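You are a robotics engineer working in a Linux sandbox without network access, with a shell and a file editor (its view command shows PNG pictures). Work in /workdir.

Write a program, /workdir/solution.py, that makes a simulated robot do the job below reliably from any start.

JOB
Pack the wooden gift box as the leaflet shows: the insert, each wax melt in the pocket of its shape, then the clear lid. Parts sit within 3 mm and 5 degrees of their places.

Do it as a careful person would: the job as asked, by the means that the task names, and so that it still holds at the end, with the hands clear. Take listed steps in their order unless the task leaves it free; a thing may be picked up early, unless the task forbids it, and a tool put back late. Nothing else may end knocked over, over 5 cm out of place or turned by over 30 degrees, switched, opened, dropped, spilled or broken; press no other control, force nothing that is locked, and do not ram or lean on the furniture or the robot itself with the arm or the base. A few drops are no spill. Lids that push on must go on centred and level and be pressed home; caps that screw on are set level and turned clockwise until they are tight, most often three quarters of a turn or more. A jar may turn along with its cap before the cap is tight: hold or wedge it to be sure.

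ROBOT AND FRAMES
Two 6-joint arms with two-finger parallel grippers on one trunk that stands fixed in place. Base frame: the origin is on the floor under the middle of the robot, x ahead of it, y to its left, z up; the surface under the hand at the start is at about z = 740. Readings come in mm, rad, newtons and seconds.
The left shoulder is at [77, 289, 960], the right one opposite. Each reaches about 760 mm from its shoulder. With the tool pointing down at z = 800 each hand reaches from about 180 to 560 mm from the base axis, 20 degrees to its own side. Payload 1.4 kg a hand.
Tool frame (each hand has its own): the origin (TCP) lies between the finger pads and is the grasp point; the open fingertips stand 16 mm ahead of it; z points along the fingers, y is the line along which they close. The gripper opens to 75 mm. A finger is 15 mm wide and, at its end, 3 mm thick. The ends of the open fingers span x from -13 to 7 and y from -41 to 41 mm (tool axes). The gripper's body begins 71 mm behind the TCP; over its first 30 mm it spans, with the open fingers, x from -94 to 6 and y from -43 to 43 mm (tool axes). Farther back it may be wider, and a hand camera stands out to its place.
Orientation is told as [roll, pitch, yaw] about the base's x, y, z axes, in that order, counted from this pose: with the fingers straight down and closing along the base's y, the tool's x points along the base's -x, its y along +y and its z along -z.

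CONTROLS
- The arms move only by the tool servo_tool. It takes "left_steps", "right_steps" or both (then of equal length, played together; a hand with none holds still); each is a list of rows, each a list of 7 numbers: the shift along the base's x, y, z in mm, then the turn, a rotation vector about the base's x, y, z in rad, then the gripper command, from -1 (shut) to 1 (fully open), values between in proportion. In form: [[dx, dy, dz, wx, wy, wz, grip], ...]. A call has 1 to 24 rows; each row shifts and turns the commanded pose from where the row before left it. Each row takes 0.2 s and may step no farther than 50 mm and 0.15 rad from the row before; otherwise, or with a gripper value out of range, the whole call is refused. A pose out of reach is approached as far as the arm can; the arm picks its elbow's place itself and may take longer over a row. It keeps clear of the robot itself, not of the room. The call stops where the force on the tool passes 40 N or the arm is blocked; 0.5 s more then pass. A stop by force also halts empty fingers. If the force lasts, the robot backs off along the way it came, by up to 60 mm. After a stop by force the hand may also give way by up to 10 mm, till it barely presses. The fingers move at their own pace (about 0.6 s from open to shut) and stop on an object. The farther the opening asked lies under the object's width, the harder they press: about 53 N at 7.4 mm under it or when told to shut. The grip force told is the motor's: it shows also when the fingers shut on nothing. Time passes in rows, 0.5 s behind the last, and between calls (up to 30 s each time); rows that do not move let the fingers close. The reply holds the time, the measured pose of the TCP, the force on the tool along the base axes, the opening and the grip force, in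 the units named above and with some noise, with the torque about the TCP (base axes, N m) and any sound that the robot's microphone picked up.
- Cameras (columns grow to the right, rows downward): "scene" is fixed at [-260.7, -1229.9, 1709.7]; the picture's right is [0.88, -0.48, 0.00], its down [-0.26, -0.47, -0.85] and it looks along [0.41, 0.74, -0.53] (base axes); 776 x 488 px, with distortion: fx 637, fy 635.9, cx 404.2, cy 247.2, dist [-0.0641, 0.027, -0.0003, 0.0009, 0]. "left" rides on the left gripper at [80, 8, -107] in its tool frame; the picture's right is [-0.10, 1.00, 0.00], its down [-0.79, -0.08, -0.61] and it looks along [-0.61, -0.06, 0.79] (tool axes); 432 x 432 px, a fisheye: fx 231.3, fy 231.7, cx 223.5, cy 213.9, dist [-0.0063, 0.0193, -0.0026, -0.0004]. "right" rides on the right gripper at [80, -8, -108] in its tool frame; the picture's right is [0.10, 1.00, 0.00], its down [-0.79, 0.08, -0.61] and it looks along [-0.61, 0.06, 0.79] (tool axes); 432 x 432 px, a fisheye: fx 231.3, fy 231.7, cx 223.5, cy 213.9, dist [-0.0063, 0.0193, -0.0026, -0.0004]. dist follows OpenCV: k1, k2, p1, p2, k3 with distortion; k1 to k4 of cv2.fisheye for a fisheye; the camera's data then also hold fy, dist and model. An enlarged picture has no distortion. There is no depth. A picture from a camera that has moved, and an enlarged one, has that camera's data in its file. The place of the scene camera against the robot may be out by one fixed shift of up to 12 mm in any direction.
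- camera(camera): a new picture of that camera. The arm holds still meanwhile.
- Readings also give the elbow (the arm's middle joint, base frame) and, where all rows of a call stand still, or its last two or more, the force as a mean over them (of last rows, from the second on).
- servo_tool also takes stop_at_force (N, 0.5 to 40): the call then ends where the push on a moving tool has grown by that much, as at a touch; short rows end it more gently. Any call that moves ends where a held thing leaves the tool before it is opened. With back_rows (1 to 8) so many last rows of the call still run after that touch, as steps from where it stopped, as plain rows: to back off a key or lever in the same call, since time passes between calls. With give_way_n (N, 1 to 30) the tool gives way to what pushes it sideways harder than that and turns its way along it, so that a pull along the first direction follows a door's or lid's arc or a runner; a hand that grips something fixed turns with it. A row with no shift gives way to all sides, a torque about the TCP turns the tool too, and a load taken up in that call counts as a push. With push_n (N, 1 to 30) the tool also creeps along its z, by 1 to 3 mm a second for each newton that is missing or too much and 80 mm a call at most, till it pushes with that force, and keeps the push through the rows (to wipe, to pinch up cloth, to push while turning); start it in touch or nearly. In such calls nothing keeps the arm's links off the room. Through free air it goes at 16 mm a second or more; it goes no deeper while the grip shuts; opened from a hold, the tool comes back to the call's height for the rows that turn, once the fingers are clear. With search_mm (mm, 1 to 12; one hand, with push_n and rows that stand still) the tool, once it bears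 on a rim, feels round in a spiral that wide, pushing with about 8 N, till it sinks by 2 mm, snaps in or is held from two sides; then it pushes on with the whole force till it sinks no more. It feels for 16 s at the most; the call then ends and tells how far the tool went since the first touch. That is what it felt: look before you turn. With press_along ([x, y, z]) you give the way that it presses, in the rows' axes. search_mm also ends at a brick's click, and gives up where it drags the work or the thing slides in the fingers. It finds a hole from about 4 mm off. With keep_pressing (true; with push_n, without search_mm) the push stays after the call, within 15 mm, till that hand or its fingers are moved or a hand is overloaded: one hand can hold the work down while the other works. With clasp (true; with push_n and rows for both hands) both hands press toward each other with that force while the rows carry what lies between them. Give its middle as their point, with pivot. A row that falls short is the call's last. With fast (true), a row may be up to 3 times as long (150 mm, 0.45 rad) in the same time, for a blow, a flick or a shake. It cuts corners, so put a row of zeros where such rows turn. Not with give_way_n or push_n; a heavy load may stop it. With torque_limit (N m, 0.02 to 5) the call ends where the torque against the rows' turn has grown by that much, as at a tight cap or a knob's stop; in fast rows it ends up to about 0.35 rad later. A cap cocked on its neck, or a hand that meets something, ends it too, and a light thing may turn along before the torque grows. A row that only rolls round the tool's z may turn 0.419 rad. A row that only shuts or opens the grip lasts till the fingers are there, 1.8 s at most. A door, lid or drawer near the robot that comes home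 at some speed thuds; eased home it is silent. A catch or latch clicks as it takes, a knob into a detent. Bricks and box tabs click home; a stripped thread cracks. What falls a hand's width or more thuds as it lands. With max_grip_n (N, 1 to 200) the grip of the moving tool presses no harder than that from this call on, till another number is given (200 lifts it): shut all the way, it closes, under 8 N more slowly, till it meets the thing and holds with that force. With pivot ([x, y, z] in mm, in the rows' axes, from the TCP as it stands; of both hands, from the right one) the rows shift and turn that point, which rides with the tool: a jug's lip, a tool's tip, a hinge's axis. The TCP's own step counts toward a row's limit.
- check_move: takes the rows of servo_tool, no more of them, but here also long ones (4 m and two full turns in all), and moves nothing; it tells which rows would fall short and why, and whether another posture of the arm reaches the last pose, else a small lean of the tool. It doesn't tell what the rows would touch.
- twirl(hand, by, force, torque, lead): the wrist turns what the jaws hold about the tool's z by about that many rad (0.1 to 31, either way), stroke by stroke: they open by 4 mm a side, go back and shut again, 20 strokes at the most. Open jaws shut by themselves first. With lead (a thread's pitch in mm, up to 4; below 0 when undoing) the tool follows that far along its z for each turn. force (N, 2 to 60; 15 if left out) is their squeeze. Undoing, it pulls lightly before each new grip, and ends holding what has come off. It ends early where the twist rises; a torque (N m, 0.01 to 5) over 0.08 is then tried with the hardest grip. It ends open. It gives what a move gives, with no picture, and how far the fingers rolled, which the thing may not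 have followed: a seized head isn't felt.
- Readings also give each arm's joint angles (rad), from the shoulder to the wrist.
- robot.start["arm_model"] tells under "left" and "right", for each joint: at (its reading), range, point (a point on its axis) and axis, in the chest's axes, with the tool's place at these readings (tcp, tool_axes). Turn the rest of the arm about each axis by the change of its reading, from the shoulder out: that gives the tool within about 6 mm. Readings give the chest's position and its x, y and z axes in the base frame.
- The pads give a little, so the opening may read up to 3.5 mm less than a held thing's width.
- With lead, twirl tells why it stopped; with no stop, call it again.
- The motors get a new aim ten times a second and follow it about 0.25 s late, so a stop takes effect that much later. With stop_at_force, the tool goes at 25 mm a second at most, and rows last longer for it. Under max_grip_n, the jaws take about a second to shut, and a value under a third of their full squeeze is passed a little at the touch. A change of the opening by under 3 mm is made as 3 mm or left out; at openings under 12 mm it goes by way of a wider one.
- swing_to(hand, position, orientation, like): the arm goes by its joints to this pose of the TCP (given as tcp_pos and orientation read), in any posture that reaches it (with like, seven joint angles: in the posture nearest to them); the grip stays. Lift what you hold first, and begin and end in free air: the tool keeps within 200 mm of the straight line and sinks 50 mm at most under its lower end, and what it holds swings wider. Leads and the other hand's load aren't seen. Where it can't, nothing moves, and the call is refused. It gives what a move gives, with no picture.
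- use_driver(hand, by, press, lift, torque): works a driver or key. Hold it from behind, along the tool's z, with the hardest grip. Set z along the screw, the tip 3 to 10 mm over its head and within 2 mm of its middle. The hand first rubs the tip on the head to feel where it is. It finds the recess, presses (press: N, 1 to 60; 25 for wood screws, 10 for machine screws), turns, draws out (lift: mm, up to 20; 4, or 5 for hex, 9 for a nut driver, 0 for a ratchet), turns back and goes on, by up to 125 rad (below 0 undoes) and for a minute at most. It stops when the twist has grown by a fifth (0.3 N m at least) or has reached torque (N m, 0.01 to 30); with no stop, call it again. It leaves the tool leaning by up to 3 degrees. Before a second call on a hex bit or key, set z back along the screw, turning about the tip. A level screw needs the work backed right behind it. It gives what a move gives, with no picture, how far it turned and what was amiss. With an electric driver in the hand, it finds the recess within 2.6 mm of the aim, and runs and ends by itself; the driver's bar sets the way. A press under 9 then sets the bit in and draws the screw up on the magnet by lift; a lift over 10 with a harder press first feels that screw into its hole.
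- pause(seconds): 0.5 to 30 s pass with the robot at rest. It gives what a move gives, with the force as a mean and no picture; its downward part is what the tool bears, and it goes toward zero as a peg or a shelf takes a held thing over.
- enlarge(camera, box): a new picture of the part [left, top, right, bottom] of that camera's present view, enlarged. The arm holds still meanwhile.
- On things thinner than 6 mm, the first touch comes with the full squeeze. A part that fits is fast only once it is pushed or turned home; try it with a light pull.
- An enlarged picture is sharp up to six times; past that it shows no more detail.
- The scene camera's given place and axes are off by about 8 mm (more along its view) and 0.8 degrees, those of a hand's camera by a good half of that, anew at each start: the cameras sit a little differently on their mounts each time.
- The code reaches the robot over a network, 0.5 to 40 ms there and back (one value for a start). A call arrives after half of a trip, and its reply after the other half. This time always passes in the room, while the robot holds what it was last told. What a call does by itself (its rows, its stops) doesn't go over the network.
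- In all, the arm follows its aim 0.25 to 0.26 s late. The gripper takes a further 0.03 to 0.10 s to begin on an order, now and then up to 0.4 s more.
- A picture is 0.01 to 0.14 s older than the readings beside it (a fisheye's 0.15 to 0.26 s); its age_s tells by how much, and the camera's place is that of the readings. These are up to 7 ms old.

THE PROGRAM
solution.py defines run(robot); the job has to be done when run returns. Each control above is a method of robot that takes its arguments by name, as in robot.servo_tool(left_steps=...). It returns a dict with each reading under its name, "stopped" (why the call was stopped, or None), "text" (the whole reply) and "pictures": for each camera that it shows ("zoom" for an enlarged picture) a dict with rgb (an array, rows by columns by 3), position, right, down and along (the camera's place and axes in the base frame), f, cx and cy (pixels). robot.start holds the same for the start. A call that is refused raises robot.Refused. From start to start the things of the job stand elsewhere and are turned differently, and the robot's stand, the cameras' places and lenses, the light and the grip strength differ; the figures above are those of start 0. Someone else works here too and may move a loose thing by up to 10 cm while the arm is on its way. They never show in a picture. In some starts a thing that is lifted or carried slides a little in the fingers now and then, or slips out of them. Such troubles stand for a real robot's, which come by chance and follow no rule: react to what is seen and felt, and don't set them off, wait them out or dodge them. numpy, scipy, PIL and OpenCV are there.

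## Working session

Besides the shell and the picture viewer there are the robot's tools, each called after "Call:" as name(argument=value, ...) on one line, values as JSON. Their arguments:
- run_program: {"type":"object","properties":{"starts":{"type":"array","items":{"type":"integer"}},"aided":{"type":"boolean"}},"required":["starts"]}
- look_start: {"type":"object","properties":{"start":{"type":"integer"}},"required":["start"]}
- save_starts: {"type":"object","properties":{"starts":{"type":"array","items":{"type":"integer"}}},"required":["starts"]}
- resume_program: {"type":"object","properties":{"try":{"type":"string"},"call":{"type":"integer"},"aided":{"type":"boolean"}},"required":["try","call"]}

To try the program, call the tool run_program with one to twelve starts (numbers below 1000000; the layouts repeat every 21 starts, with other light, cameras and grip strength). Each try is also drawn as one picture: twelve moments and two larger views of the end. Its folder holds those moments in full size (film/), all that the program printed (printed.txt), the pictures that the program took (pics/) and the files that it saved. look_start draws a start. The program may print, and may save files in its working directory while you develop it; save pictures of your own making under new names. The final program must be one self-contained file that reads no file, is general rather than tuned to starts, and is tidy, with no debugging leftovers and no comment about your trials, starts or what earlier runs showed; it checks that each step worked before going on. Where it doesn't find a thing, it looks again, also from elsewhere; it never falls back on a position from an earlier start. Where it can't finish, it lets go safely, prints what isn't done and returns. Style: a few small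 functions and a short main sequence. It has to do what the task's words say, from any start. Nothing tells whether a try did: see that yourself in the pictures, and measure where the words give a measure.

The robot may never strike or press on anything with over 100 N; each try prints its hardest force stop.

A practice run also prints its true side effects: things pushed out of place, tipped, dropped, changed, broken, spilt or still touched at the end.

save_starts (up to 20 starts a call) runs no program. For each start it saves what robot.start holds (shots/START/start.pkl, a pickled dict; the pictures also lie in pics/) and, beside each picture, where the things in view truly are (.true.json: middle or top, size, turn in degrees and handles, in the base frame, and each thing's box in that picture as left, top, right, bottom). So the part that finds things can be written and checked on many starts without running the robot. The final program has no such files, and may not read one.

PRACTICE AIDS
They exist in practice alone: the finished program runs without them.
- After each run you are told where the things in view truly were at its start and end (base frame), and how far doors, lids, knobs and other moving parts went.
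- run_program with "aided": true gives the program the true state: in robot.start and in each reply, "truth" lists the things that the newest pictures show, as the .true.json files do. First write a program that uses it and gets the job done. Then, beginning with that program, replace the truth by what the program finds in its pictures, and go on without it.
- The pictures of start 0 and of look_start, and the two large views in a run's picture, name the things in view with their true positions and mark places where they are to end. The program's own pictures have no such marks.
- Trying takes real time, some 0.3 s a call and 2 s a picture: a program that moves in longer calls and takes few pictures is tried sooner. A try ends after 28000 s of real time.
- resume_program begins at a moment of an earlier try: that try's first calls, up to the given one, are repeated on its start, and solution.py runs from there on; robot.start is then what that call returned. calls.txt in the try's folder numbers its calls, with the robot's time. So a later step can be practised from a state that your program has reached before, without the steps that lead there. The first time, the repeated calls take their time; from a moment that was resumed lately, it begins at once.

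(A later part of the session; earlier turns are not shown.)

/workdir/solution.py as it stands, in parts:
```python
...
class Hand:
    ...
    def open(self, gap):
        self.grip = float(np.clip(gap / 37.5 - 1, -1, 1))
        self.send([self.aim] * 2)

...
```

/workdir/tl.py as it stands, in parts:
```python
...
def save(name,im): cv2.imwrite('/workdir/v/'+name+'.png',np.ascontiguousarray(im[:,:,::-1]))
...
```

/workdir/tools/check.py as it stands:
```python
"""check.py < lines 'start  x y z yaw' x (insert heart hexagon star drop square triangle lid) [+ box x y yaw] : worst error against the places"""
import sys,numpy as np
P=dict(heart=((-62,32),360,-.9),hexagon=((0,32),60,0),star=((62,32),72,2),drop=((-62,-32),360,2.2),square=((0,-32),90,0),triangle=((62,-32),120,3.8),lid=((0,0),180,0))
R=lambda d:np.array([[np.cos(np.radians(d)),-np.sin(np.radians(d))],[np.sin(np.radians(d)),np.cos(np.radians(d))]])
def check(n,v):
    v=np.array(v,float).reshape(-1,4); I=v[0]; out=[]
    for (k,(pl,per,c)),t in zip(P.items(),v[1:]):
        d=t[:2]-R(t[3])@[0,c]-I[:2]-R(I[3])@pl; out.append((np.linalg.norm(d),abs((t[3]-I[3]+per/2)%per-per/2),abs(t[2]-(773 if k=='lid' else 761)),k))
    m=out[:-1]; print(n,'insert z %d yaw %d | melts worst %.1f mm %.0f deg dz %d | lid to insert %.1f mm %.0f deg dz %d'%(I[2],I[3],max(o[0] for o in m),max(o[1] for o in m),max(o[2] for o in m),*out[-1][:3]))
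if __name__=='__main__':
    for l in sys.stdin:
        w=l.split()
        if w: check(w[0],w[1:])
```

Call:
run_program(starts=[20,205,206,208,215,219], aided=false)

```text
start 20: the program ran to its end; ended at 576 s after 377 calls; force stops 0; side effects: none; picture: runs/041_start20/film.png
truly, at the start (base frame, mm): cream box insert middle [455.0, -203.0, 754.0], turned 3.0 degrees; pink heart wax melt middle [302.0, 41.0, 751.0], turned -78.0 degrees; orange hexagon wax melt middle [245.0, 8.0, 751.0], turned -94.0 degrees; yellow star wax melt middle [336.0, 123.0, 751.0], turned -91.0 degrees; blue drop wax melt middle [245.0, -180.0, 751.0], turned 4.0 degrees; green square wax melt middle [302.0, -135.0, 751.0], turned -67.0 degrees; purple triangle wax melt middle [247.0, 186.0, 751.0], turned 39.0 degrees; clear ribboned lid middle [410.0, 261.0, 767.0], turned 7.0 degrees; wooden gift box middle [468.0, 25.0, 749.0], turned -90.0 degrees; leaflet middle [682.0, 25.0, 873.0], turned -90.0 degrees; mould funnel middle [323.0, 415.0, 754.0], turned -80.0 degrees; pink mould half middle [428.0, 420.0, 786.0], turned -70.0 degrees
truly, at the end (base frame, mm): cream box insert middle [463.0, 24.0, 760.0], turned -90.0 degrees; pink heart wax melt middle [493.0, 86.0, 761.0], turned -90.0 degrees; orange hexagon wax melt middle [495.0, 25.0, 761.0], turned -30.0 degrees; yellow star wax melt middle [497.0, -38.0, 761.0], turned -91.0 degrees; blue drop wax melt middle [433.0, 86.0, 761.0], turned -91.0 degrees; green square wax melt middle [430.0, 25.0, 761.0], turned 0.0 degrees; purple triangle wax melt middle [429.0, -35.0, 761.0], turned 29.0 degrees; clear ribboned lid middle [464.0, 24.0, 773.0], turned -90.0 degrees;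 mould funnel middle [323.0, 415.0, 754.0], turned -80.0 degrees; pink mould half middle [428.0, 420.0, 786.0], turned -70.0 degrees; yellow mould band middle [293.0, 515.0, 746.0], turned -99.0 degrees; steel mould foot middle [408.0, 565.0, 757.0], turned -90.0 degrees; red mould band middle [293.0, 615.0, 746.0], turned -85.0 degrees; blue mould band middle [323.0, 715.0, 746.0], turned -78.0 degrees; pink mould half middle [428.0, 705.0, 786.0], turned 75.0 degrees; leaflet middle [682.0, 565.0, 873.0], turned -90.0 degrees

start 205: the program ran to its end; ended at 619 s after 417 calls; force stops 0; side effects: none; picture: runs/041_start205/film.png
truly, at the start (base frame, mm): cream box insert middle [463.0, -106.0, 754.0], turned -5.0 degrees; pink heart wax melt middle [350.0, 299.0, 751.0], turned 126.0 degrees; orange hexagon wax melt middle [454.0, 103.0, 751.0], turned -156.0 degrees; yellow star wax melt middle [388.0, 155.0, 751.0], turned -65.0 degrees; blue drop wax melt middle [345.0, 2.0, 751.0], turned -74.0 degrees; green square wax melt middle [348.0, 65.0, 751.0], turned -80.0 degrees; purple triangle wax melt middle [416.0, 239.0, 751.0], turned -75.0 degrees; clear ribboned lid middle [500.0, 359.0, 767.0], turned 1.0 degrees; wooden gift box middle [568.0, 125.0, 749.0], turned -90.0 degrees; mould funnel middle [423.0, 515.0, 754.0], turned -80.0 degrees; pink mould half middle [528.0, 520.0, 786.0], turned -70.0 degrees
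truly, at the end (base frame, mm): cream box insert middle [557.0, 126.0, 760.0], turned -90.0 degrees; pink heart wax melt middle [587.0, 188.0, 761.0], turned -91.0 degrees; orange hexagon wax melt middle [588.0, 126.0, 761.0], turned -149.0 degrees; yellow star wax melt middle [590.0, 64.0, 761.0], turned -91.0 degrees; blue drop wax melt middle [527.0, 189.0, 761.0], turned -90.0 degrees; green square wax melt middle [524.0, 127.0, 761.0], turned -1.0 degrees; purple triangle wax melt middle [528.0, 65.0, 761.0], turned -90.0 degrees; clear ribboned lid middle [557.0, 126.0, 773.0], turned -90.0 degrees; mould funnel middle [423.0, 515.0, 754.0], turned -80.0 degrees; yellow mould band middle [393.0, 615.0, 746.0], turned -99.0 degrees; pink mould half middle [528.0, 520.0, 786.0], turned -70.0 degrees; red mould band middle [393.0, 715.0, 746.0], turned -85.0 degrees; steel mould foot middle [508.0, 665.0, 757.0], turned -90.0 degrees; wooden gift box middle [558.0, 125.0, 749.0], turned -90.0 degrees

start 206: the program ran to its end; ended at 916 s after 580 calls; force stops 0; side effects: none; picture: runs/041_start206/film.png
truly, at the start (base frame, mm): cream box insert middle [551.0, -183.0, 754.0], turned 12.0 degrees; pink heart wax melt middle [329.0, 217.0, 751.0], turned 167.0 degrees; orange hexagon wax melt middle [359.0, 81.0, 751.0], turned -19.0 degrees; yellow star wax melt middle [333.0, -51.0, 751.0], turned -56.0 degrees; blue drop wax melt middle [439.0, 49.0, 751.0], turned 46.0 degrees; green square wax melt middle [373.0, -141.0, 751.0], turned 171.0 degrees; purple triangle wax melt middle [417.0, -65.0, 751.0], turned 105.0 degrees; clear ribboned lid middle [512.0, 243.0, 767.0], turned 7.0 degrees; wooden gift box middle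 [568.0, 25.0, 749.0], turned -90.0 degrees; mould funnel middle [423.0, 415.0, 754.0], turned -80.0 degrees; pink mould half middle [528.0, 420.0, 786.0], turned -70.0 degrees
truly, at the end (base frame, mm): cream box insert middle [564.0, 29.0, 760.0], turned -92.0 degrees; pink heart wax melt middle [597.0, 90.0, 761.0], turned -93.0 degrees; orange hexagon wax melt middle [596.0, 28.0, 761.0], turned 148.0 degrees; yellow star wax melt middle [595.0, -34.0, 761.0], turned -93.0 degrees; blue drop wax melt middle [537.0, 93.0, 761.0], turned -92.0 degrees; green square wax melt middle [532.0, 31.0, 761.0], turned 176.0 degrees; purple triangle wax melt middle [527.0, -35.0, 761.0], turned 148.0 degrees; clear ribboned lid middle [566.0, 30.0, 773.0], turned -92.0 degrees; mould funnel middle [423.0, 415.0, 754.0], turned -80.0 degrees; yellow mould band middle [393.0, 515.0, 746.0], turned -99.0 degrees; pink mould half middle [528.0, 420.0, 786.0], turned -70.0 degrees; red mould band middle [393.0, 615.0, 746.0], turned -85.0 degrees; steel mould foot middle [508.0, 565.0, 757.0], turned -90.0 degrees; blue mould band middle [423.0, 715.0, 746.0], turned -78.0 degrees; pink mould half middle [528.0, 705.0, 786.0], turned 75.0 degrees
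stopped in row 9 (left hand): the held thing left the tool; the commanded pose is now the measured one

start 208: the program ran to its end; ended at 774 s after 500 calls; force stops 0; side effects: none; picture: runs/041_start208/film.png
truly, at the start (base frame, mm): cream box insert middle [616.0, -217.0, 754.0], turned 2.0 degrees; pink heart wax melt middle [464.0, -159.0, 751.0], turned -171.0 degrees; orange hexagon wax melt middle [405.0, 81.0, 751.0], turned 65.0 degrees; yellow star wax melt middle [424.0, -24.0, 751.0], turned 53.0 degrees; blue drop wax melt middle [396.0, 227.0, 751.0], turned -164.0 degrees; green square wax melt middle [407.0, -209.0, 751.0], turned -12.0 degrees; purple triangle wax melt middle [458.0, -95.0, 751.0], turned 154.0 degrees; clear ribboned lid middle [568.0, 180.0, 767.0], turned 3.0 degrees; mould funnel middle [473.0, 365.0, 754.0], turned -80.0 degrees; pink mould half middle [578.0, 370.0, 786.0], turned -70.0 degrees; wooden gift box middle [618.0, -25.0, 749.0], turned -90.0 degrees; yellow mould band middle [443.0, 465.0, 746.0], turned -99.0 degrees
truly, at the end (base frame, mm): cream box insert middle [615.0, -27.0, 760.0], turned -91.0 degrees; pink heart wax melt middle [647.0, 34.0, 761.0], turned -90.0 degrees; orange hexagon wax melt middle [646.0, -28.0, 761.0], turned 28.0 degrees; yellow star wax melt middle [643.0, -88.0, 761.0], turned 52.0 degrees; blue drop wax melt middle [587.0, 36.0, 761.0], turned -91.0 degrees; green square wax melt middle [582.0, -27.0, 761.0], turned -2.0 degrees; purple triangle wax melt middle [579.0, -92.0, 761.0], turned 150.0 degrees; clear ribboned lid middle [616.0, -27.0, 773.0], turned -91.0 degrees; yellow mould band middle [443.0, 465.0, 746.0], turned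 -99.0 degrees; mould funnel middle [473.0, 365.0, 754.0], turned -80.0 degrees; red mould band middle [443.0, 565.0, 746.0], turned -85.0 degrees; pink mould half middle [578.0, 370.0, 786.0], turned -70.0 degrees; steel mould foot middle [558.0, 515.0, 757.0], turned -90.0 degrees; blue mould band middle [473.0, 665.0, 746.0], turned -78.0 degrees; pink mould half middle [578.0, 655.0, 786.0], turned 75.0 degrees
the square has moved

start 215: the program ran to its end; ended at 1039 s after 666 calls; force stops 0; side effects: none; picture: runs/041_start215/film.png
truly, at the start (base frame, mm): cream box insert middle [576.0, -174.0, 754.0], turned 1.0 degrees; pink heart wax melt middle [518.0, -65.0, 751.0], turned 177.0 degrees; orange hexagon wax melt middle [469.0, 232.0, 751.0], turned -32.0 degrees; yellow star wax melt middle [486.0, 51.0, 751.0], turned 85.0 degrees; blue drop wax melt middle [524.0, 126.0, 751.0], turned -87.0 degrees; green square wax melt middle [431.0, -170.0, 751.0], turned 78.0 degrees; purple triangle wax melt middle [450.0, -18.0, 751.0], turned 21.0 degrees; clear ribboned lid middle [644.0, 262.0, 767.0], turned 16.0 degrees; mould funnel middle [523.0, 415.0, 754.0], turned -80.0 degrees; wooden gift box middle [668.0, 25.0, 749.0], turned -90.0 degrees
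truly, at the end (base frame, mm): cream box insert middle [663.0, 26.0, 760.0], turned -92.0 degrees; pink heart wax melt middle [694.0, 87.0, 761.0], turned -92.0 degrees; orange hexagon wax melt middle [694.0, 26.0, 761.0], turned -30.0 degrees; yellow star wax melt middle [691.0, -35.0, 761.0], turned 52.0 degrees; blue drop wax melt middle [634.0, 89.0, 761.0], turned -93.0 degrees; green square wax melt middle [630.0, 27.0, 761.0], turned 87.0 degrees; purple triangle wax melt middle [627.0, -32.0, 761.0], turned 28.0 degrees; clear ribboned lid middle [665.0, 26.0, 773.0], turned -92.0 degrees; mould funnel middle [523.0, 415.0, 754.0], turned -80.0 degrees; yellow mould band middle [493.0, 515.0, 746.0], turned -99.0 degrees; red mould band middle [493.0, 615.0, 746.0], turned -85.0 degrees; pink mould half middle [628.0, 420.0, 786.0], turned -70.0 degrees; steel mould foot middle [608.0, 565.0, 757.0], turned -90.0 degrees; blue mould band middle [523.0, 715.0, 746.0], turned -78.0 degrees
the triangle isn't where it was
the arm doesn't reach so far
the square has moved

start 219: the program ran to its end; ended at 661 s after 443 calls; force stops 0; side effects: none; picture: runs/041_start219/film.png
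truly, at the start (base frame, mm): cream box insert middle [364.0, -195.0, 754.0], turned -2.0 degrees; pink heart wax melt middle [291.0, -87.0, 751.0], turned 72.0 degrees; orange hexagon wax melt middle [246.0, 166.0, 751.0], turned 11.0 degrees; yellow star wax melt middle [330.0, 102.0, 751.0], turned -6.0 degrees; blue drop wax melt middle [302.0, -27.0, 751.0], turned 97.0 degrees; green square wax melt middle [236.0, 29.0, 751.0], turned 180.0 degrees; purple triangle wax melt middle [234.0, 98.0, 751.0], turned 142.0 degrees; clear ribboned lid middle [423.0, 260.0, 767.0], turned 15.0 degrees; wooden gift box middle [468.0, 25.0, 749.0], turned -90.0 degrees; mould funnel middle [323.0, 415.0, 754.0], turned -80.0 degrees; pink mould half middle [428.0, 420.0, 786.0], turned -70.0 degrees; leaflet middle [680.0, 9.0, 873.0], turned -90.0 degrees
truly, at the end (base frame, mm): cream box insert middle [463.0, 25.0, 760.0], turned -90.0 degrees; pink heart wax melt middle [493.0, 87.0, 761.0], turned -91.0 degrees; orange hexagon wax melt middle [494.0, 24.0, 761.0], turned -30.0 degrees; yellow star wax melt middle [495.0, -36.0, 761.0], turned -17.0 degrees; blue drop wax melt middle [432.0, 87.0, 761.0], turned -92.0 degrees; green square wax melt middle [430.0, 26.0, 761.0], turned -90.0 degrees; purple triangle wax melt middle [428.0, -40.0, 761.0], turned 149.0 degrees; clear ribboned lid middle [463.0, 25.0, 773.0], turned -90.0 degrees; mould funnel middle [323.0, 415.0, 754.0], turned -80.0 degrees; pink mould half middle [428.0, 420.0, 786.0], turned -70.0 degrees; yellow mould band middle [293.0, 515.0, 746.0], turned -99.0 degrees; steel mould foot middle [408.0, 565.0, 757.0], turned -90.0 degrees; red mould band middle [293.0, 615.0, 746.0],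 turned -85.0 degrees; blue mould band middle [323.0, 715.0, 746.0], turned -78.0 degrees; pink mould half middle [428.0, 705.0, 786.0], turned 75.0 degrees; leaflet middle [682.0, 565.0, 873.0], turned -90.0 degrees
the triangle isn't where it was
```

```bash
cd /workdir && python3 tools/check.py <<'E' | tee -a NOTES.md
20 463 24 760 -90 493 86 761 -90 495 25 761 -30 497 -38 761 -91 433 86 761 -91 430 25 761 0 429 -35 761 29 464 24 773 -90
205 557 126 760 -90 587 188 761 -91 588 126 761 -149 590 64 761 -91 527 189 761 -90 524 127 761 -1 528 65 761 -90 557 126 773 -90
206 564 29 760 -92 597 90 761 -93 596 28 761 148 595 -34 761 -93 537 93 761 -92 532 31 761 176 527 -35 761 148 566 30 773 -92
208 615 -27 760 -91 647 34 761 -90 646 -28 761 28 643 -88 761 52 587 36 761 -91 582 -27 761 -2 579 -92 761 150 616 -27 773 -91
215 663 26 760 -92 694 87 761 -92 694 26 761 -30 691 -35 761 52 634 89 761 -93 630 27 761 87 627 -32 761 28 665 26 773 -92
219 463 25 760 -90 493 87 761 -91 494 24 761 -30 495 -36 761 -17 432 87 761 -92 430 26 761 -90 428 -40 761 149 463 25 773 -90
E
for s in 206 215 219; do echo == $s; grep -inE 'thud|left the tool|sound|heard' runs/041_start$s/calls.txt | cut -c1-200 | head -5; done; sed -n 1,3p runs/041_start206/calls.txt | cut -c1-200
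```

```text
20 insert z 760 yaw -90 | melts worst 1.4 mm 1 deg dz 0 | lid to insert 1.0 mm 0 deg dz 0
205 insert z 760 yaw -90 | melts worst 1.4 mm 1 deg dz 0 | lid to insert 0.0 mm 0 deg dz 0
206 insert z 760 yaw -92 | melts worst 1.2 mm 2 deg dz 0 | lid to insert 2.2 mm 0 deg dz 0
208 insert z 760 yaw -91 | melts worst 1.4 mm 1 deg dz 0 | lid to insert 1.0 mm 0 deg dz 0
215 insert z 760 yaw -92 | melts worst 2.2 mm 2 deg dz 0 | lid to insert 2.0 mm 0 deg dz 0
219 insert z 760 yaw -90 | melts worst 1.4 mm 2 deg dz 0 | lid to insert 0.0 mm 0 deg dz 0
== 206
== 215
== 219
1 0.1 s enlarge
2 0.3 s enlarge
3 1.8 s servo_tool
```

View /workdir/runs/041_start215/film.png

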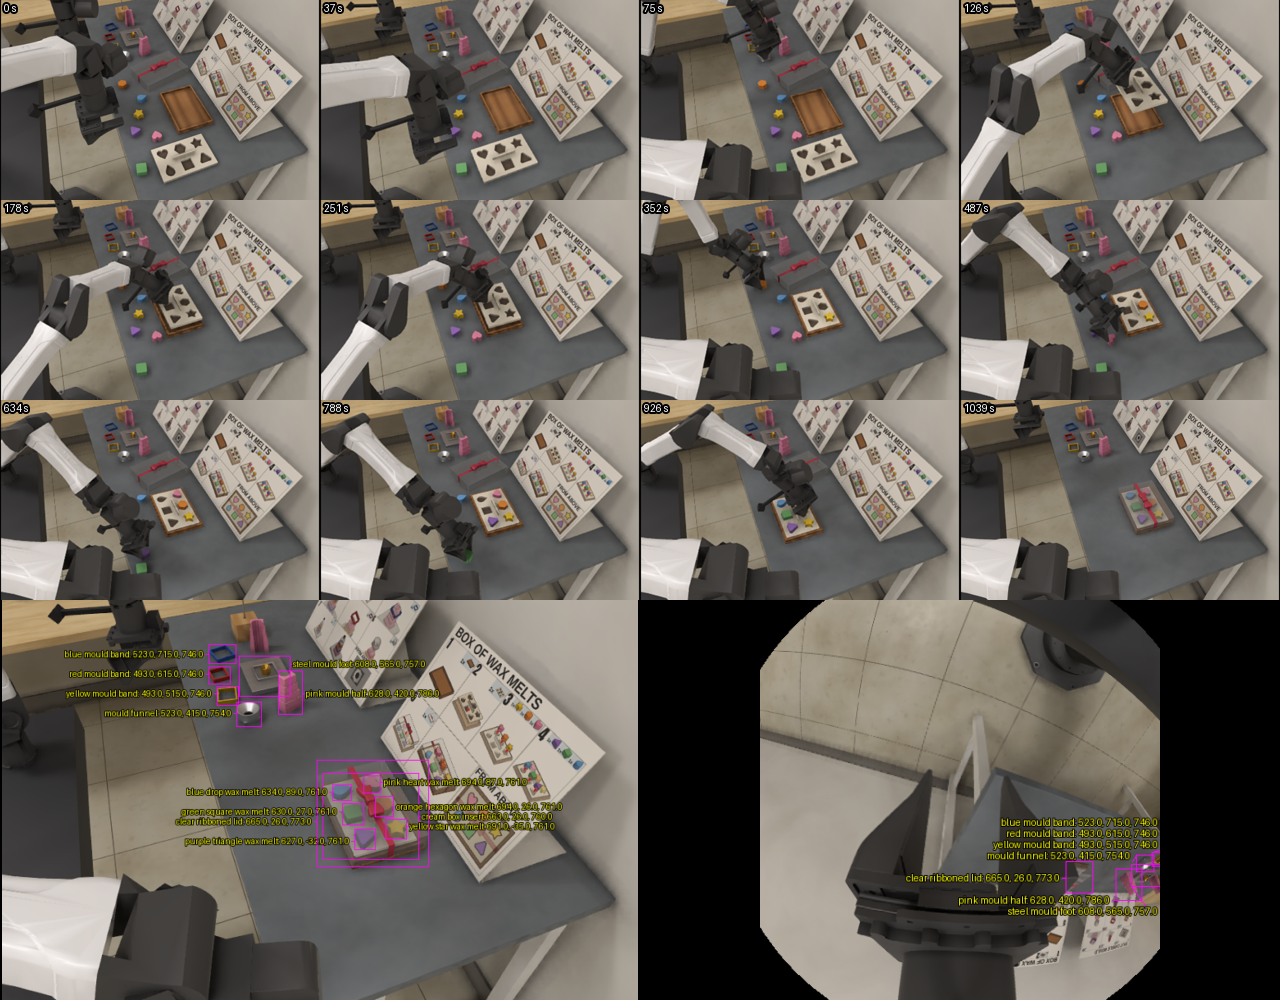

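Call:
run_program(starts=[200,210,211,223,225,228], aided=false)

```text
start 200: the program ran to its end; ended at 615 s after 425 calls; force stops 0; side effects: none; picture: runs/042_start200/film.png
truly, at the start (base frame, mm): cream box insert middle [542.0, -162.0, 754.0], turned -179.0 degrees; pink heart wax melt middle [421.0, -23.0, 751.0], turned -87.0 degrees; orange hexagon wax melt middle [425.0, 69.0, 751.0], turned 13.0 degrees; yellow star wax melt middle [389.0, 210.0, 751.0], turned 0.0 degrees; blue drop wax melt middle [457.0, 142.0, 751.0], turned -22.0 degrees; green square wax melt middle [399.0, -100.0, 751.0], turned -118.0 degrees; purple triangle wax melt middle [341.0, 10.0, 751.0], turned -16.0 degrees; clear ribboned lid middle [548.0, 314.0, 767.0], turned -10.0 degrees; wooden gift box middle [568.0, 75.0, 749.0], turned -90.0 degrees; mould funnel middle [423.0, 465.0, 754.0], turned -80.0 degrees; pink mould half middle [528.0, 470.0, 786.0], turned -70.0 degrees
truly, at the end (base frame, mm): cream box insert middle [550.0, 79.0, 760.0], turned -91.0 degrees; pink heart wax melt middle [581.0, 141.0, 761.0], turned -92.0 degrees; orange hexagon wax melt middle [581.0, 79.0, 761.0], turned 30.0 degrees; yellow star wax melt middle [581.0, 20.0, 761.0], turned -18.0 degrees; blue drop wax melt middle [521.0, 142.0, 761.0], turned -91.0 degrees; green square wax melt middle [518.0, 80.0, 761.0], turned -90.0 degrees; purple triangle wax melt middle [516.0, 21.0, 761.0], turned 31.0 degrees; clear ribboned lid middle [550.0, 79.0, 773.0], turned -91.0 degrees; mould funnel middle [423.0, 465.0, 754.0], turned -80.0 degrees; yellow mould band middle [393.0, 565.0, 746.0], turned -99.0 degrees; pink mould half middle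 [528.0, 470.0, 786.0], turned -70.0 degrees; red mould band middle [393.0, 665.0, 746.0], turned -85.0 degrees; steel mould foot middle [508.0, 615.0, 757.0], turned -90.0 degrees; blue mould band middle [423.0, 765.0, 746.0], turned -78.0 degrees
the square isn't where it was

start 210: the program ran to its end; ended at 610 s after 403 calls; force stops 0; side effects: none; picture: runs/042_start210/film.png
truly, at the start (base frame, mm): cream box insert middle [518.0, -296.0, 754.0], turned -5.0 degrees; pink heart wax melt middle [434.0, -168.0, 751.0], turned 159.0 degrees; orange hexagon wax melt middle [388.0, 204.0, 751.0], turned -90.0 degrees; yellow star wax melt middle [366.0, 34.0, 751.0], turned -151.0 degrees; blue drop wax melt middle [416.0, -91.0, 751.0], turned -172.0 degrees; green square wax melt middle [349.0, -142.0, 751.0], turned -12.0 degrees; purple triangle wax melt middle [452.0, -22.0, 751.0], turned 25.0 degrees; clear ribboned lid middle [527.0, 157.0, 767.0], turned -90.0 degrees; mould funnel middle [423.0, 315.0, 754.0], turned -80.0 degrees; pink mould half middle [528.0, 320.0, 786.0], turned -70.0 degrees; wooden gift box middle [568.0, -75.0, 749.0], turned -90.0 degrees; yellow mould band middle [393.0, 415.0, 746.0], turned -99.0 degrees
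truly, at the end (base frame, mm): cream box insert middle [562.0, -78.0, 760.0], turned -90.0 degrees; pink heart wax melt middle [592.0, -17.0, 761.0], turned -91.0 degrees; orange hexagon wax melt middle [593.0, -79.0, 761.0], turned -91.0 degrees; yellow star wax melt middle [593.0, -142.0, 761.0], turned -162.0 degrees; blue drop wax melt middle [531.0, -17.0, 761.0], turned -91.0 degrees; green square wax melt middle [529.0, -79.0, 761.0], turned 0.0 degrees; purple triangle wax melt middle [527.0, -138.0, 761.0], turned 31.0 degrees; clear ribboned lid middle [562.0, -78.0, 773.0], turned 90.0 degrees; yellow mould band middle [393.0, 415.0, 746.0], turned -99.0 degrees; mould funnel middle [423.0, 315.0, 754.0], turned -80.0 degrees; red mould band middle [393.0, 515.0, 746.0], turned -85.0 degrees; pink mould half middle [528.0, 320.0, 786.0], turned -70.0 degrees; steel mould foot middle [508.0, 465.0, 757.0], turned -90.0 degrees; blue mould band middle [423.0, 615.0, 746.0], turned -78.0 degrees; pink mould half middle [528.0, 605.0, 786.0], turned 75.0 degrees; pin stand middle [513.0, 700.0, 767.0], turned -90.0 degrees

start 211: the program ran to its end; ended at 596 s after 421 calls; force stops 0; side effects: none; picture: runs/042_start211/film.png
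truly, at the start (base frame, mm): cream box insert middle [515.0, -271.0, 754.0], turned -2.0 degrees; pink heart wax melt middle [311.0, 11.0, 751.0], turned -24.0 degrees; orange hexagon wax melt middle [343.0, 131.0, 751.0], turned 179.0 degrees; yellow star wax melt middle [388.0, 18.0, 751.0], turned 54.0 degrees; blue drop wax melt middle [372.0, -93.0, 751.0], turned 18.0 degrees; green square wax melt middle [366.0, -290.0, 751.0], turned 154.0 degrees; purple triangle wax melt middle [362.0, -212.0, 751.0], turned 86.0 degrees; clear ribboned lid middle [498.0, 144.0, 767.0], turned -5.0 degrees; wooden gift box middle [518.0, -75.0, 749.0], turned -90.0 degrees; mould funnel middle [373.0, 315.0, 754.0], turned -80.0 degrees; pink mould half middle [478.0, 320.0, 786.0], turned -70.0 degrees; leaflet middle [732.0, -75.0, 873.0], turned -90.0 degrees; yellow mould band middle [343.0, 415.0, 746.0], turned -99.0 degrees
truly, at the end (base frame, mm): cream box insert middle [509.0, -78.0, 760.0], turned -90.0 degrees; pink heart wax melt middle [540.0, -17.0, 761.0], turned -90.0 degrees; orange hexagon wax melt middle [541.0, -78.0, 761.0], turned 150.0 degrees; yellow star wax melt middle [539.0, -139.0, 761.0], turned 54.0 degrees; blue drop wax melt middle [479.0, -17.0, 761.0], turned -90.0 degrees; green square wax melt middle [477.0, -79.0, 761.0], turned -179.0 degrees; purple triangle wax melt middle [475.0, -137.0, 761.0], turned 31.0 degrees; clear ribboned lid middle [509.0, -77.0, 773.0], turned -90.0 degrees; yellow mould band middle [343.0, 415.0, 746.0], turned -99.0 degrees; mould funnel middle [373.0, 315.0, 754.0], turned -80.0 degrees; red mould band middle [343.0, 515.0, 746.0], turned -85.0 degrees; pink mould half middle [478.0, 320.0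, 786.0], turned -70.0 degrees; steel mould foot middle [458.0, 465.0, 757.0], turned -90.0 degrees; blue mould band middle [373.0, 615.0, 746.0], turned -78.0 degrees; pink mould half middle [478.0, 605.0, 786.0], turned 75.0 degrees; pin stand middle [463.0, 700.0, 767.0], turned -90.0 degrees
the insert has moved

start 223: the program ran to its end; ended at 820 s after 513 calls; force stops 0; side effects: none; picture: runs/042_start223/film.png
truly, at the start (base frame, mm): cream box insert middle [493.0, -232.0, 754.0], turned -5.0 degrees; pink heart wax melt middle [427.0, -4.0, 751.0], turned 123.0 degrees; orange hexagon wax melt middle [385.0, 90.0, 751.0], turned 63.0 degrees; yellow star wax melt middle [347.0, -239.0, 751.0], turned 101.0 degrees; blue drop wax melt middle [393.0, 250.0, 751.0], turned 112.0 degrees; green square wax melt middle [335.0, -84.0, 751.0], turned -93.0 degrees; purple triangle wax melt middle [340.0, -26.0, 751.0], turned 139.0 degrees; clear ribboned lid middle [559.0, 211.0, 767.0], turned 94.0 degrees; mould funnel middle [423.0, 365.0, 754.0], turned -80.0 degrees; pink mould half middle [528.0, 370.0, 786.0], turned -70.0 degrees; wooden gift box middle [568.0, -25.0, 749.0], turned -90.0 degrees; yellow mould band middle [393.0, 465.0, 746.0], turned -99.0 degrees; steel mould foot middle [508.0, 515.0, 757.0], turned -90.0 degrees; red mould band middle [393.0, 565.0, 746.0], turned -85.0 degrees
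truly, at the end (base frame, mm): cream box insert middle [563.0, -23.0, 760.0], turned -92.0 degrees; pink heart wax melt middle [596.0, 38.0, 761.0], turned -90.0 degrees; orange hexagon wax melt middle [595.0, -24.0, 761.0], turned 28.0 degrees; yellow star wax melt middle [592.0, -86.0, 761.0], turned 123.0 degrees; blue drop wax melt middle [536.0, 41.0, 761.0], turned -93.0 degrees; green square wax melt middle [531.0, -23.0, 761.0], turned -92.0 degrees; purple triangle wax melt middle [528.0, -87.0, 761.0], turned 149.0 degrees; clear ribboned lid middle [565.0, -23.0, 773.0], turned -92.0 degrees; mould funnel middle [423.0, 365.0, 754.0], turned -80.0 degrees; yellow mould band middle [393.0, 465.0, 746.0], turned -99.0 degrees; red mould band middle [393.0, 565.0, 746.0], turned -85.0 degrees; pink mould half middle [528.0, 370.0, 786.0], turned -70.0 degrees; steel mould foot middle [508.0, 515.0, 757.0], turned -90.0 degrees; blue mould band middle [423.0, 665.0, 746.0], turned -78.0 degrees; pink mould half middle [528.0, 655.0, 786.0], turned 75.0 degrees
the insert isn't where it was

start 225: the program ran to its end; ended at 866 s after 553 calls; force stops 0; side effects: none; picture: runs/042_start225/film.png
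truly, at the start (base frame, mm): cream box insert middle [567.0, -293.0, 754.0], turned 11.0 degrees; pink heart wax melt middle [404.0, 51.0, 751.0], turned 89.0 degrees; orange hexagon wax melt middle [471.0, -155.0, 751.0], turned 71.0 degrees; yellow star wax melt middle [415.0, -250.0, 751.0], turned -127.0 degrees; blue drop wax melt middle [411.0, -334.0, 751.0], turned 50.0 degrees; green square wax melt middle [422.0, -9.0, 751.0], turned 53.0 degrees; purple triangle wax melt middle [497.0, -19.0, 751.0], turned 1.0 degrees; clear ribboned lid middle [553.0, 132.0, 767.0], turned 4.0 degrees; yellow mould band middle [443.0, 415.0, 746.0], turned -99.0 degrees; mould funnel middle [473.0, 315.0, 754.0], turned -80.0 degrees; red mould band middle [443.0, 515.0, 746.0], turned -85.0 degrees; pink mould half middle [578.0, 320.0, 786.0], turned -70.0 degrees; steel mould foot middle [558.0, 465.0, 757.0], turned -90.0 degrees; blue mould band middle [473.0, 615.0, 746.0], turned -78.0 degrees; pink mould half middle [578.0, 605.0, 786.0], turned 75.0 degrees; pin stand middle [563.0, 700.0, 767.0], turned -90.0 degrees
truly, at the end (base frame, mm): cream box insert middle [614.0, -77.0, 760.0], turned -91.0 degrees; pink heart wax melt middle [645.0, -15.0, 761.0], turned -91.0 degrees; orange hexagon wax melt middle [646.0, -77.0, 761.0], turned 93.0 degrees; yellow star wax melt middle [648.0, -139.0, 761.0], turned -90.0 degrees; blue drop wax melt middle [585.0, -14.0, 761.0], turned -90.0 degrees; green square wax melt middle [582.0, -77.0, 761.0], turned -1.0 degrees; purple triangle wax melt middle [585.0, -138.0, 761.0], turned -90.0 degrees; clear ribboned lid middle [616.0, -75.0, 773.0], turned -91.0 degrees; yellow mould band middle [443.0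, 415.0, 746.0], turned -99.0 degrees; mould funnel middle [473.0, 315.0, 754.0], turned -80.0 degrees; red mould band middle [443.0, 515.0, 746.0], turned -85.0 degrees; steel mould foot middle [558.0, 465.0, 757.0], turned -90.0 degrees; pink mould half middle [578.0, 320.0, 786.0], turned -70.0 degrees; blue mould band middle [473.0, 615.0, 746.0], turned -78.0 degrees; pink mould half middle [578.0, 605.0, 786.0], turned 75.0 degrees; pin stand middle [563.0, 700.0, 767.0], turned -90.0 degrees
the hexagon has moved
the heart isn't where it was
the triangle has moved

start 228: the program ran to its end; ended at 819 s after 553 calls; force stops 0; side effects: none; picture: runs/042_start228/film.png
truly, at the start (base frame, mm): cream box insert middle [588.0, -97.0, 754.0], turned 1.0 degrees; pink heart wax melt middle [410.0, 54.0, 751.0], turned 108.0 degrees; orange hexagon wax melt middle [488.0, 37.0, 751.0], turned 7.0 degrees; yellow star wax melt middle [407.0, 335.0, 751.0], turned 101.0 degrees; blue drop wax melt middle [399.0, 131.0, 751.0], turned 61.0 degrees; green square wax melt middle [389.0, -43.0, 751.0], turned 133.0 degrees; purple triangle wax melt middle [389.0, 249.0, 751.0], turned 160.0 degrees; clear ribboned lid middle [610.0, 338.0, 767.0], turned 1.0 degrees; wooden gift box middle [618.0, 125.0, 749.0], turned -90.0 degrees; mould funnel middle [473.0, 515.0, 754.0], turned -80.0 degrees; pink mould half middle [578.0, 520.0, 786.0], turned -70.0 degrees; yellow mould band middle [443.0, 615.0, 746.0], turned -99.0 degrees
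truly, at the end (base frame, mm): cream box insert middle [615.0, 127.0, 760.0], turned -90.0 degrees; pink heart wax melt middle [645.0, 188.0, 761.0], turned -91.0 degrees; orange hexagon wax melt middle [646.0, 127.0, 761.0], turned 30.0 degrees; yellow star wax melt middle [645.0, 66.0, 761.0], turned 55.0 degrees; blue drop wax melt middle [586.0, 189.0, 761.0], turned -91.0 degrees; green square wax melt middle [583.0, 127.0, 761.0], turned -179.0 degrees; purple triangle wax melt middle [582.0, 61.0, 761.0], turned 150.0 degrees; clear ribboned lid middle [617.0, 125.0, 773.0], turned -90.0 degrees; mould funnel middle [473.0, 515.0, 754.0], turned -80.0 degrees; yellow mould band middle [443.0, 615.0, 746.0], turned -99.0 degrees; pink mould half middle [578.0, 520.0, 786.0], turned -70.0 degrees; red mould band middle [443.0, 715.0, 746.0], turned -85.0 degrees; steel mould foot middle [558.0, 665.0, 757.0], turned -90.0 degrees
the square has moved
the lid isn't where it was
```

```bash
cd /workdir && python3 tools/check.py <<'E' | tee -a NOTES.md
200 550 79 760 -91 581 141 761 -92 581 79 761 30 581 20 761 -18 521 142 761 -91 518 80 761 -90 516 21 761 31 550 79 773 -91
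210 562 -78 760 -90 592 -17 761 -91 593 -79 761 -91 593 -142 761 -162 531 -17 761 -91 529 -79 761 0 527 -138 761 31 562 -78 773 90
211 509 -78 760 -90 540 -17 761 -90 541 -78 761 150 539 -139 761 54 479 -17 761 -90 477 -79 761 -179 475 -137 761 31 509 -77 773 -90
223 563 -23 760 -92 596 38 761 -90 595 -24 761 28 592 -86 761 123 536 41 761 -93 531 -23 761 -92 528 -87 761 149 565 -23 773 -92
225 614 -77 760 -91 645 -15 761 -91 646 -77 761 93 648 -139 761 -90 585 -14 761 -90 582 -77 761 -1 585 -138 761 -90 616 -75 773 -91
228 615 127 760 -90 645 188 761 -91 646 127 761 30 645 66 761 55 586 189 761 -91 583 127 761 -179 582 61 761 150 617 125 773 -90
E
md5sum solution.py; for d in runs/041_* runs/042_*; do echo "$d: $(wc -l < $d/printed.txt)"; done | tr '\n' ' '
python3 - <<'E'
from PIL import Image
import glob
ds=sorted(glob.glob('/workdir/runs/04[12]_*')); W=Image.new('RGB',(4*400,3*252))
for i,d in enumerate(ds):
    W.paste(Image.open(d+'/film.png').crop((0,600,638,1000)).resize((400,252)),(i%4*400,i//4*252))
W.save('/workdir/v/ends.png')
E
```

```text
200 insert z 760 yaw -91 | melts worst 1.7 mm 2 deg dz 0 | lid to insert 0.0 mm 0 deg dz 0
210 insert z 760 yaw -90 | melts worst 1.6 mm 1 deg dz 0 | lid to insert 0.0 mm 0 deg dz 0
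211 insert z 760 yaw -90 | melts worst 1.0 mm 1 deg dz 0 | lid to insert 1.0 mm 0 deg dz 0
223 insert z 760 yaw -92 | melts worst 1.5 mm 2 deg dz 0 | lid to insert 2.0 mm 0 deg dz 0
225 insert z 760 yaw -91 | melts worst 1.3 mm 4 deg dz 0 | lid to insert 2.8 mm 0 deg dz 0
228 insert z 760 yaw -90 | melts worst 1.5 mm 1 deg dz 0 | lid to insert 2.8 mm 0 deg dz 0
a3996b86e3081203a89a52658381fa6c  solution.py
runs/041_start20: 0 runs/041_start205: 0 runs/041_start206: 1 runs/041_start208: 1 runs/041_start215: 3 runs/041_start219: 1 runs/042_start200: 1 runs/042_start210: 0 runs/042_start211: 1 runs/042_start223: 1 runs/042_start225: 3 runs/042_start228: 2 
```

View /workdir/v/ends.png

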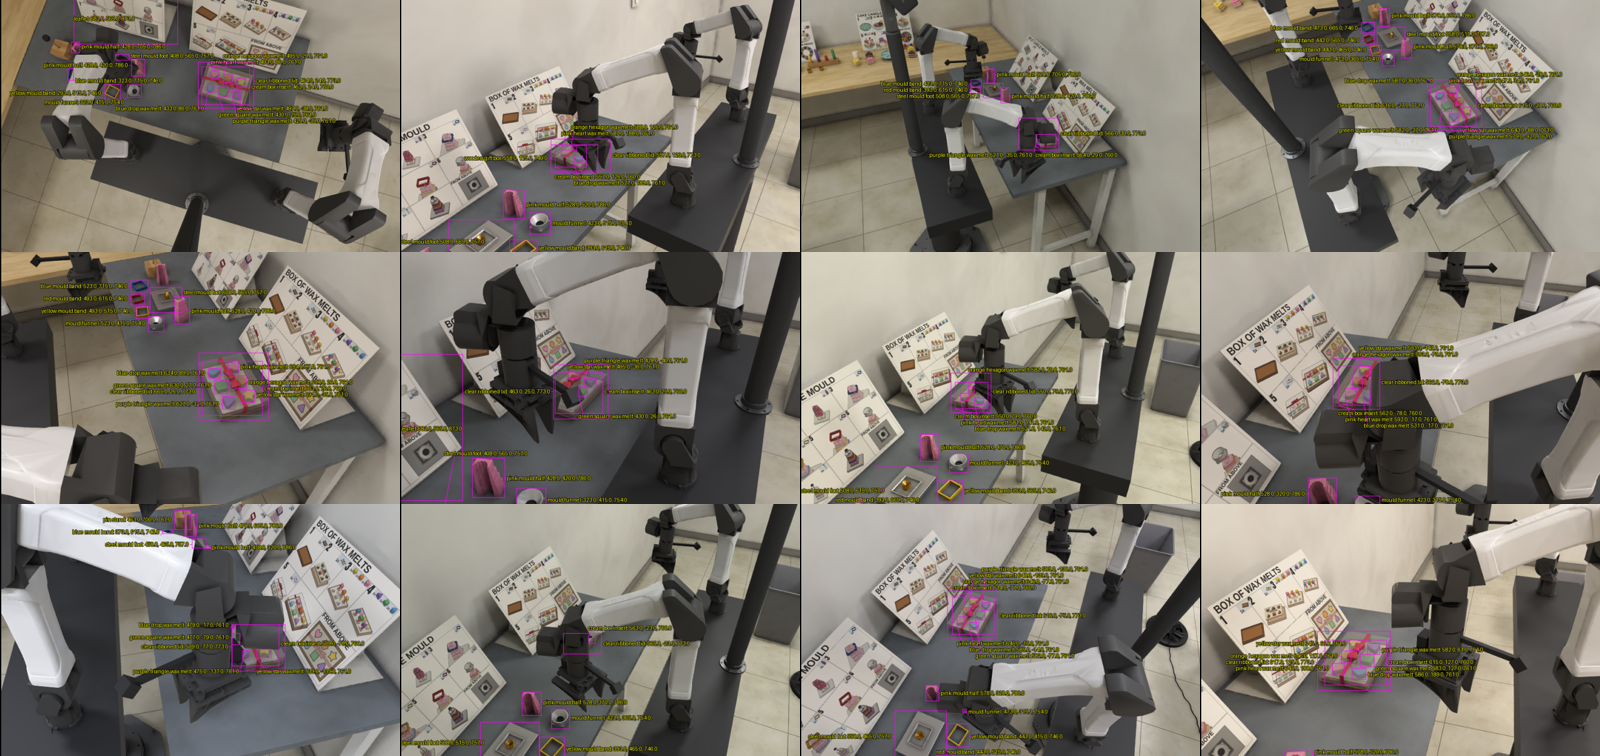

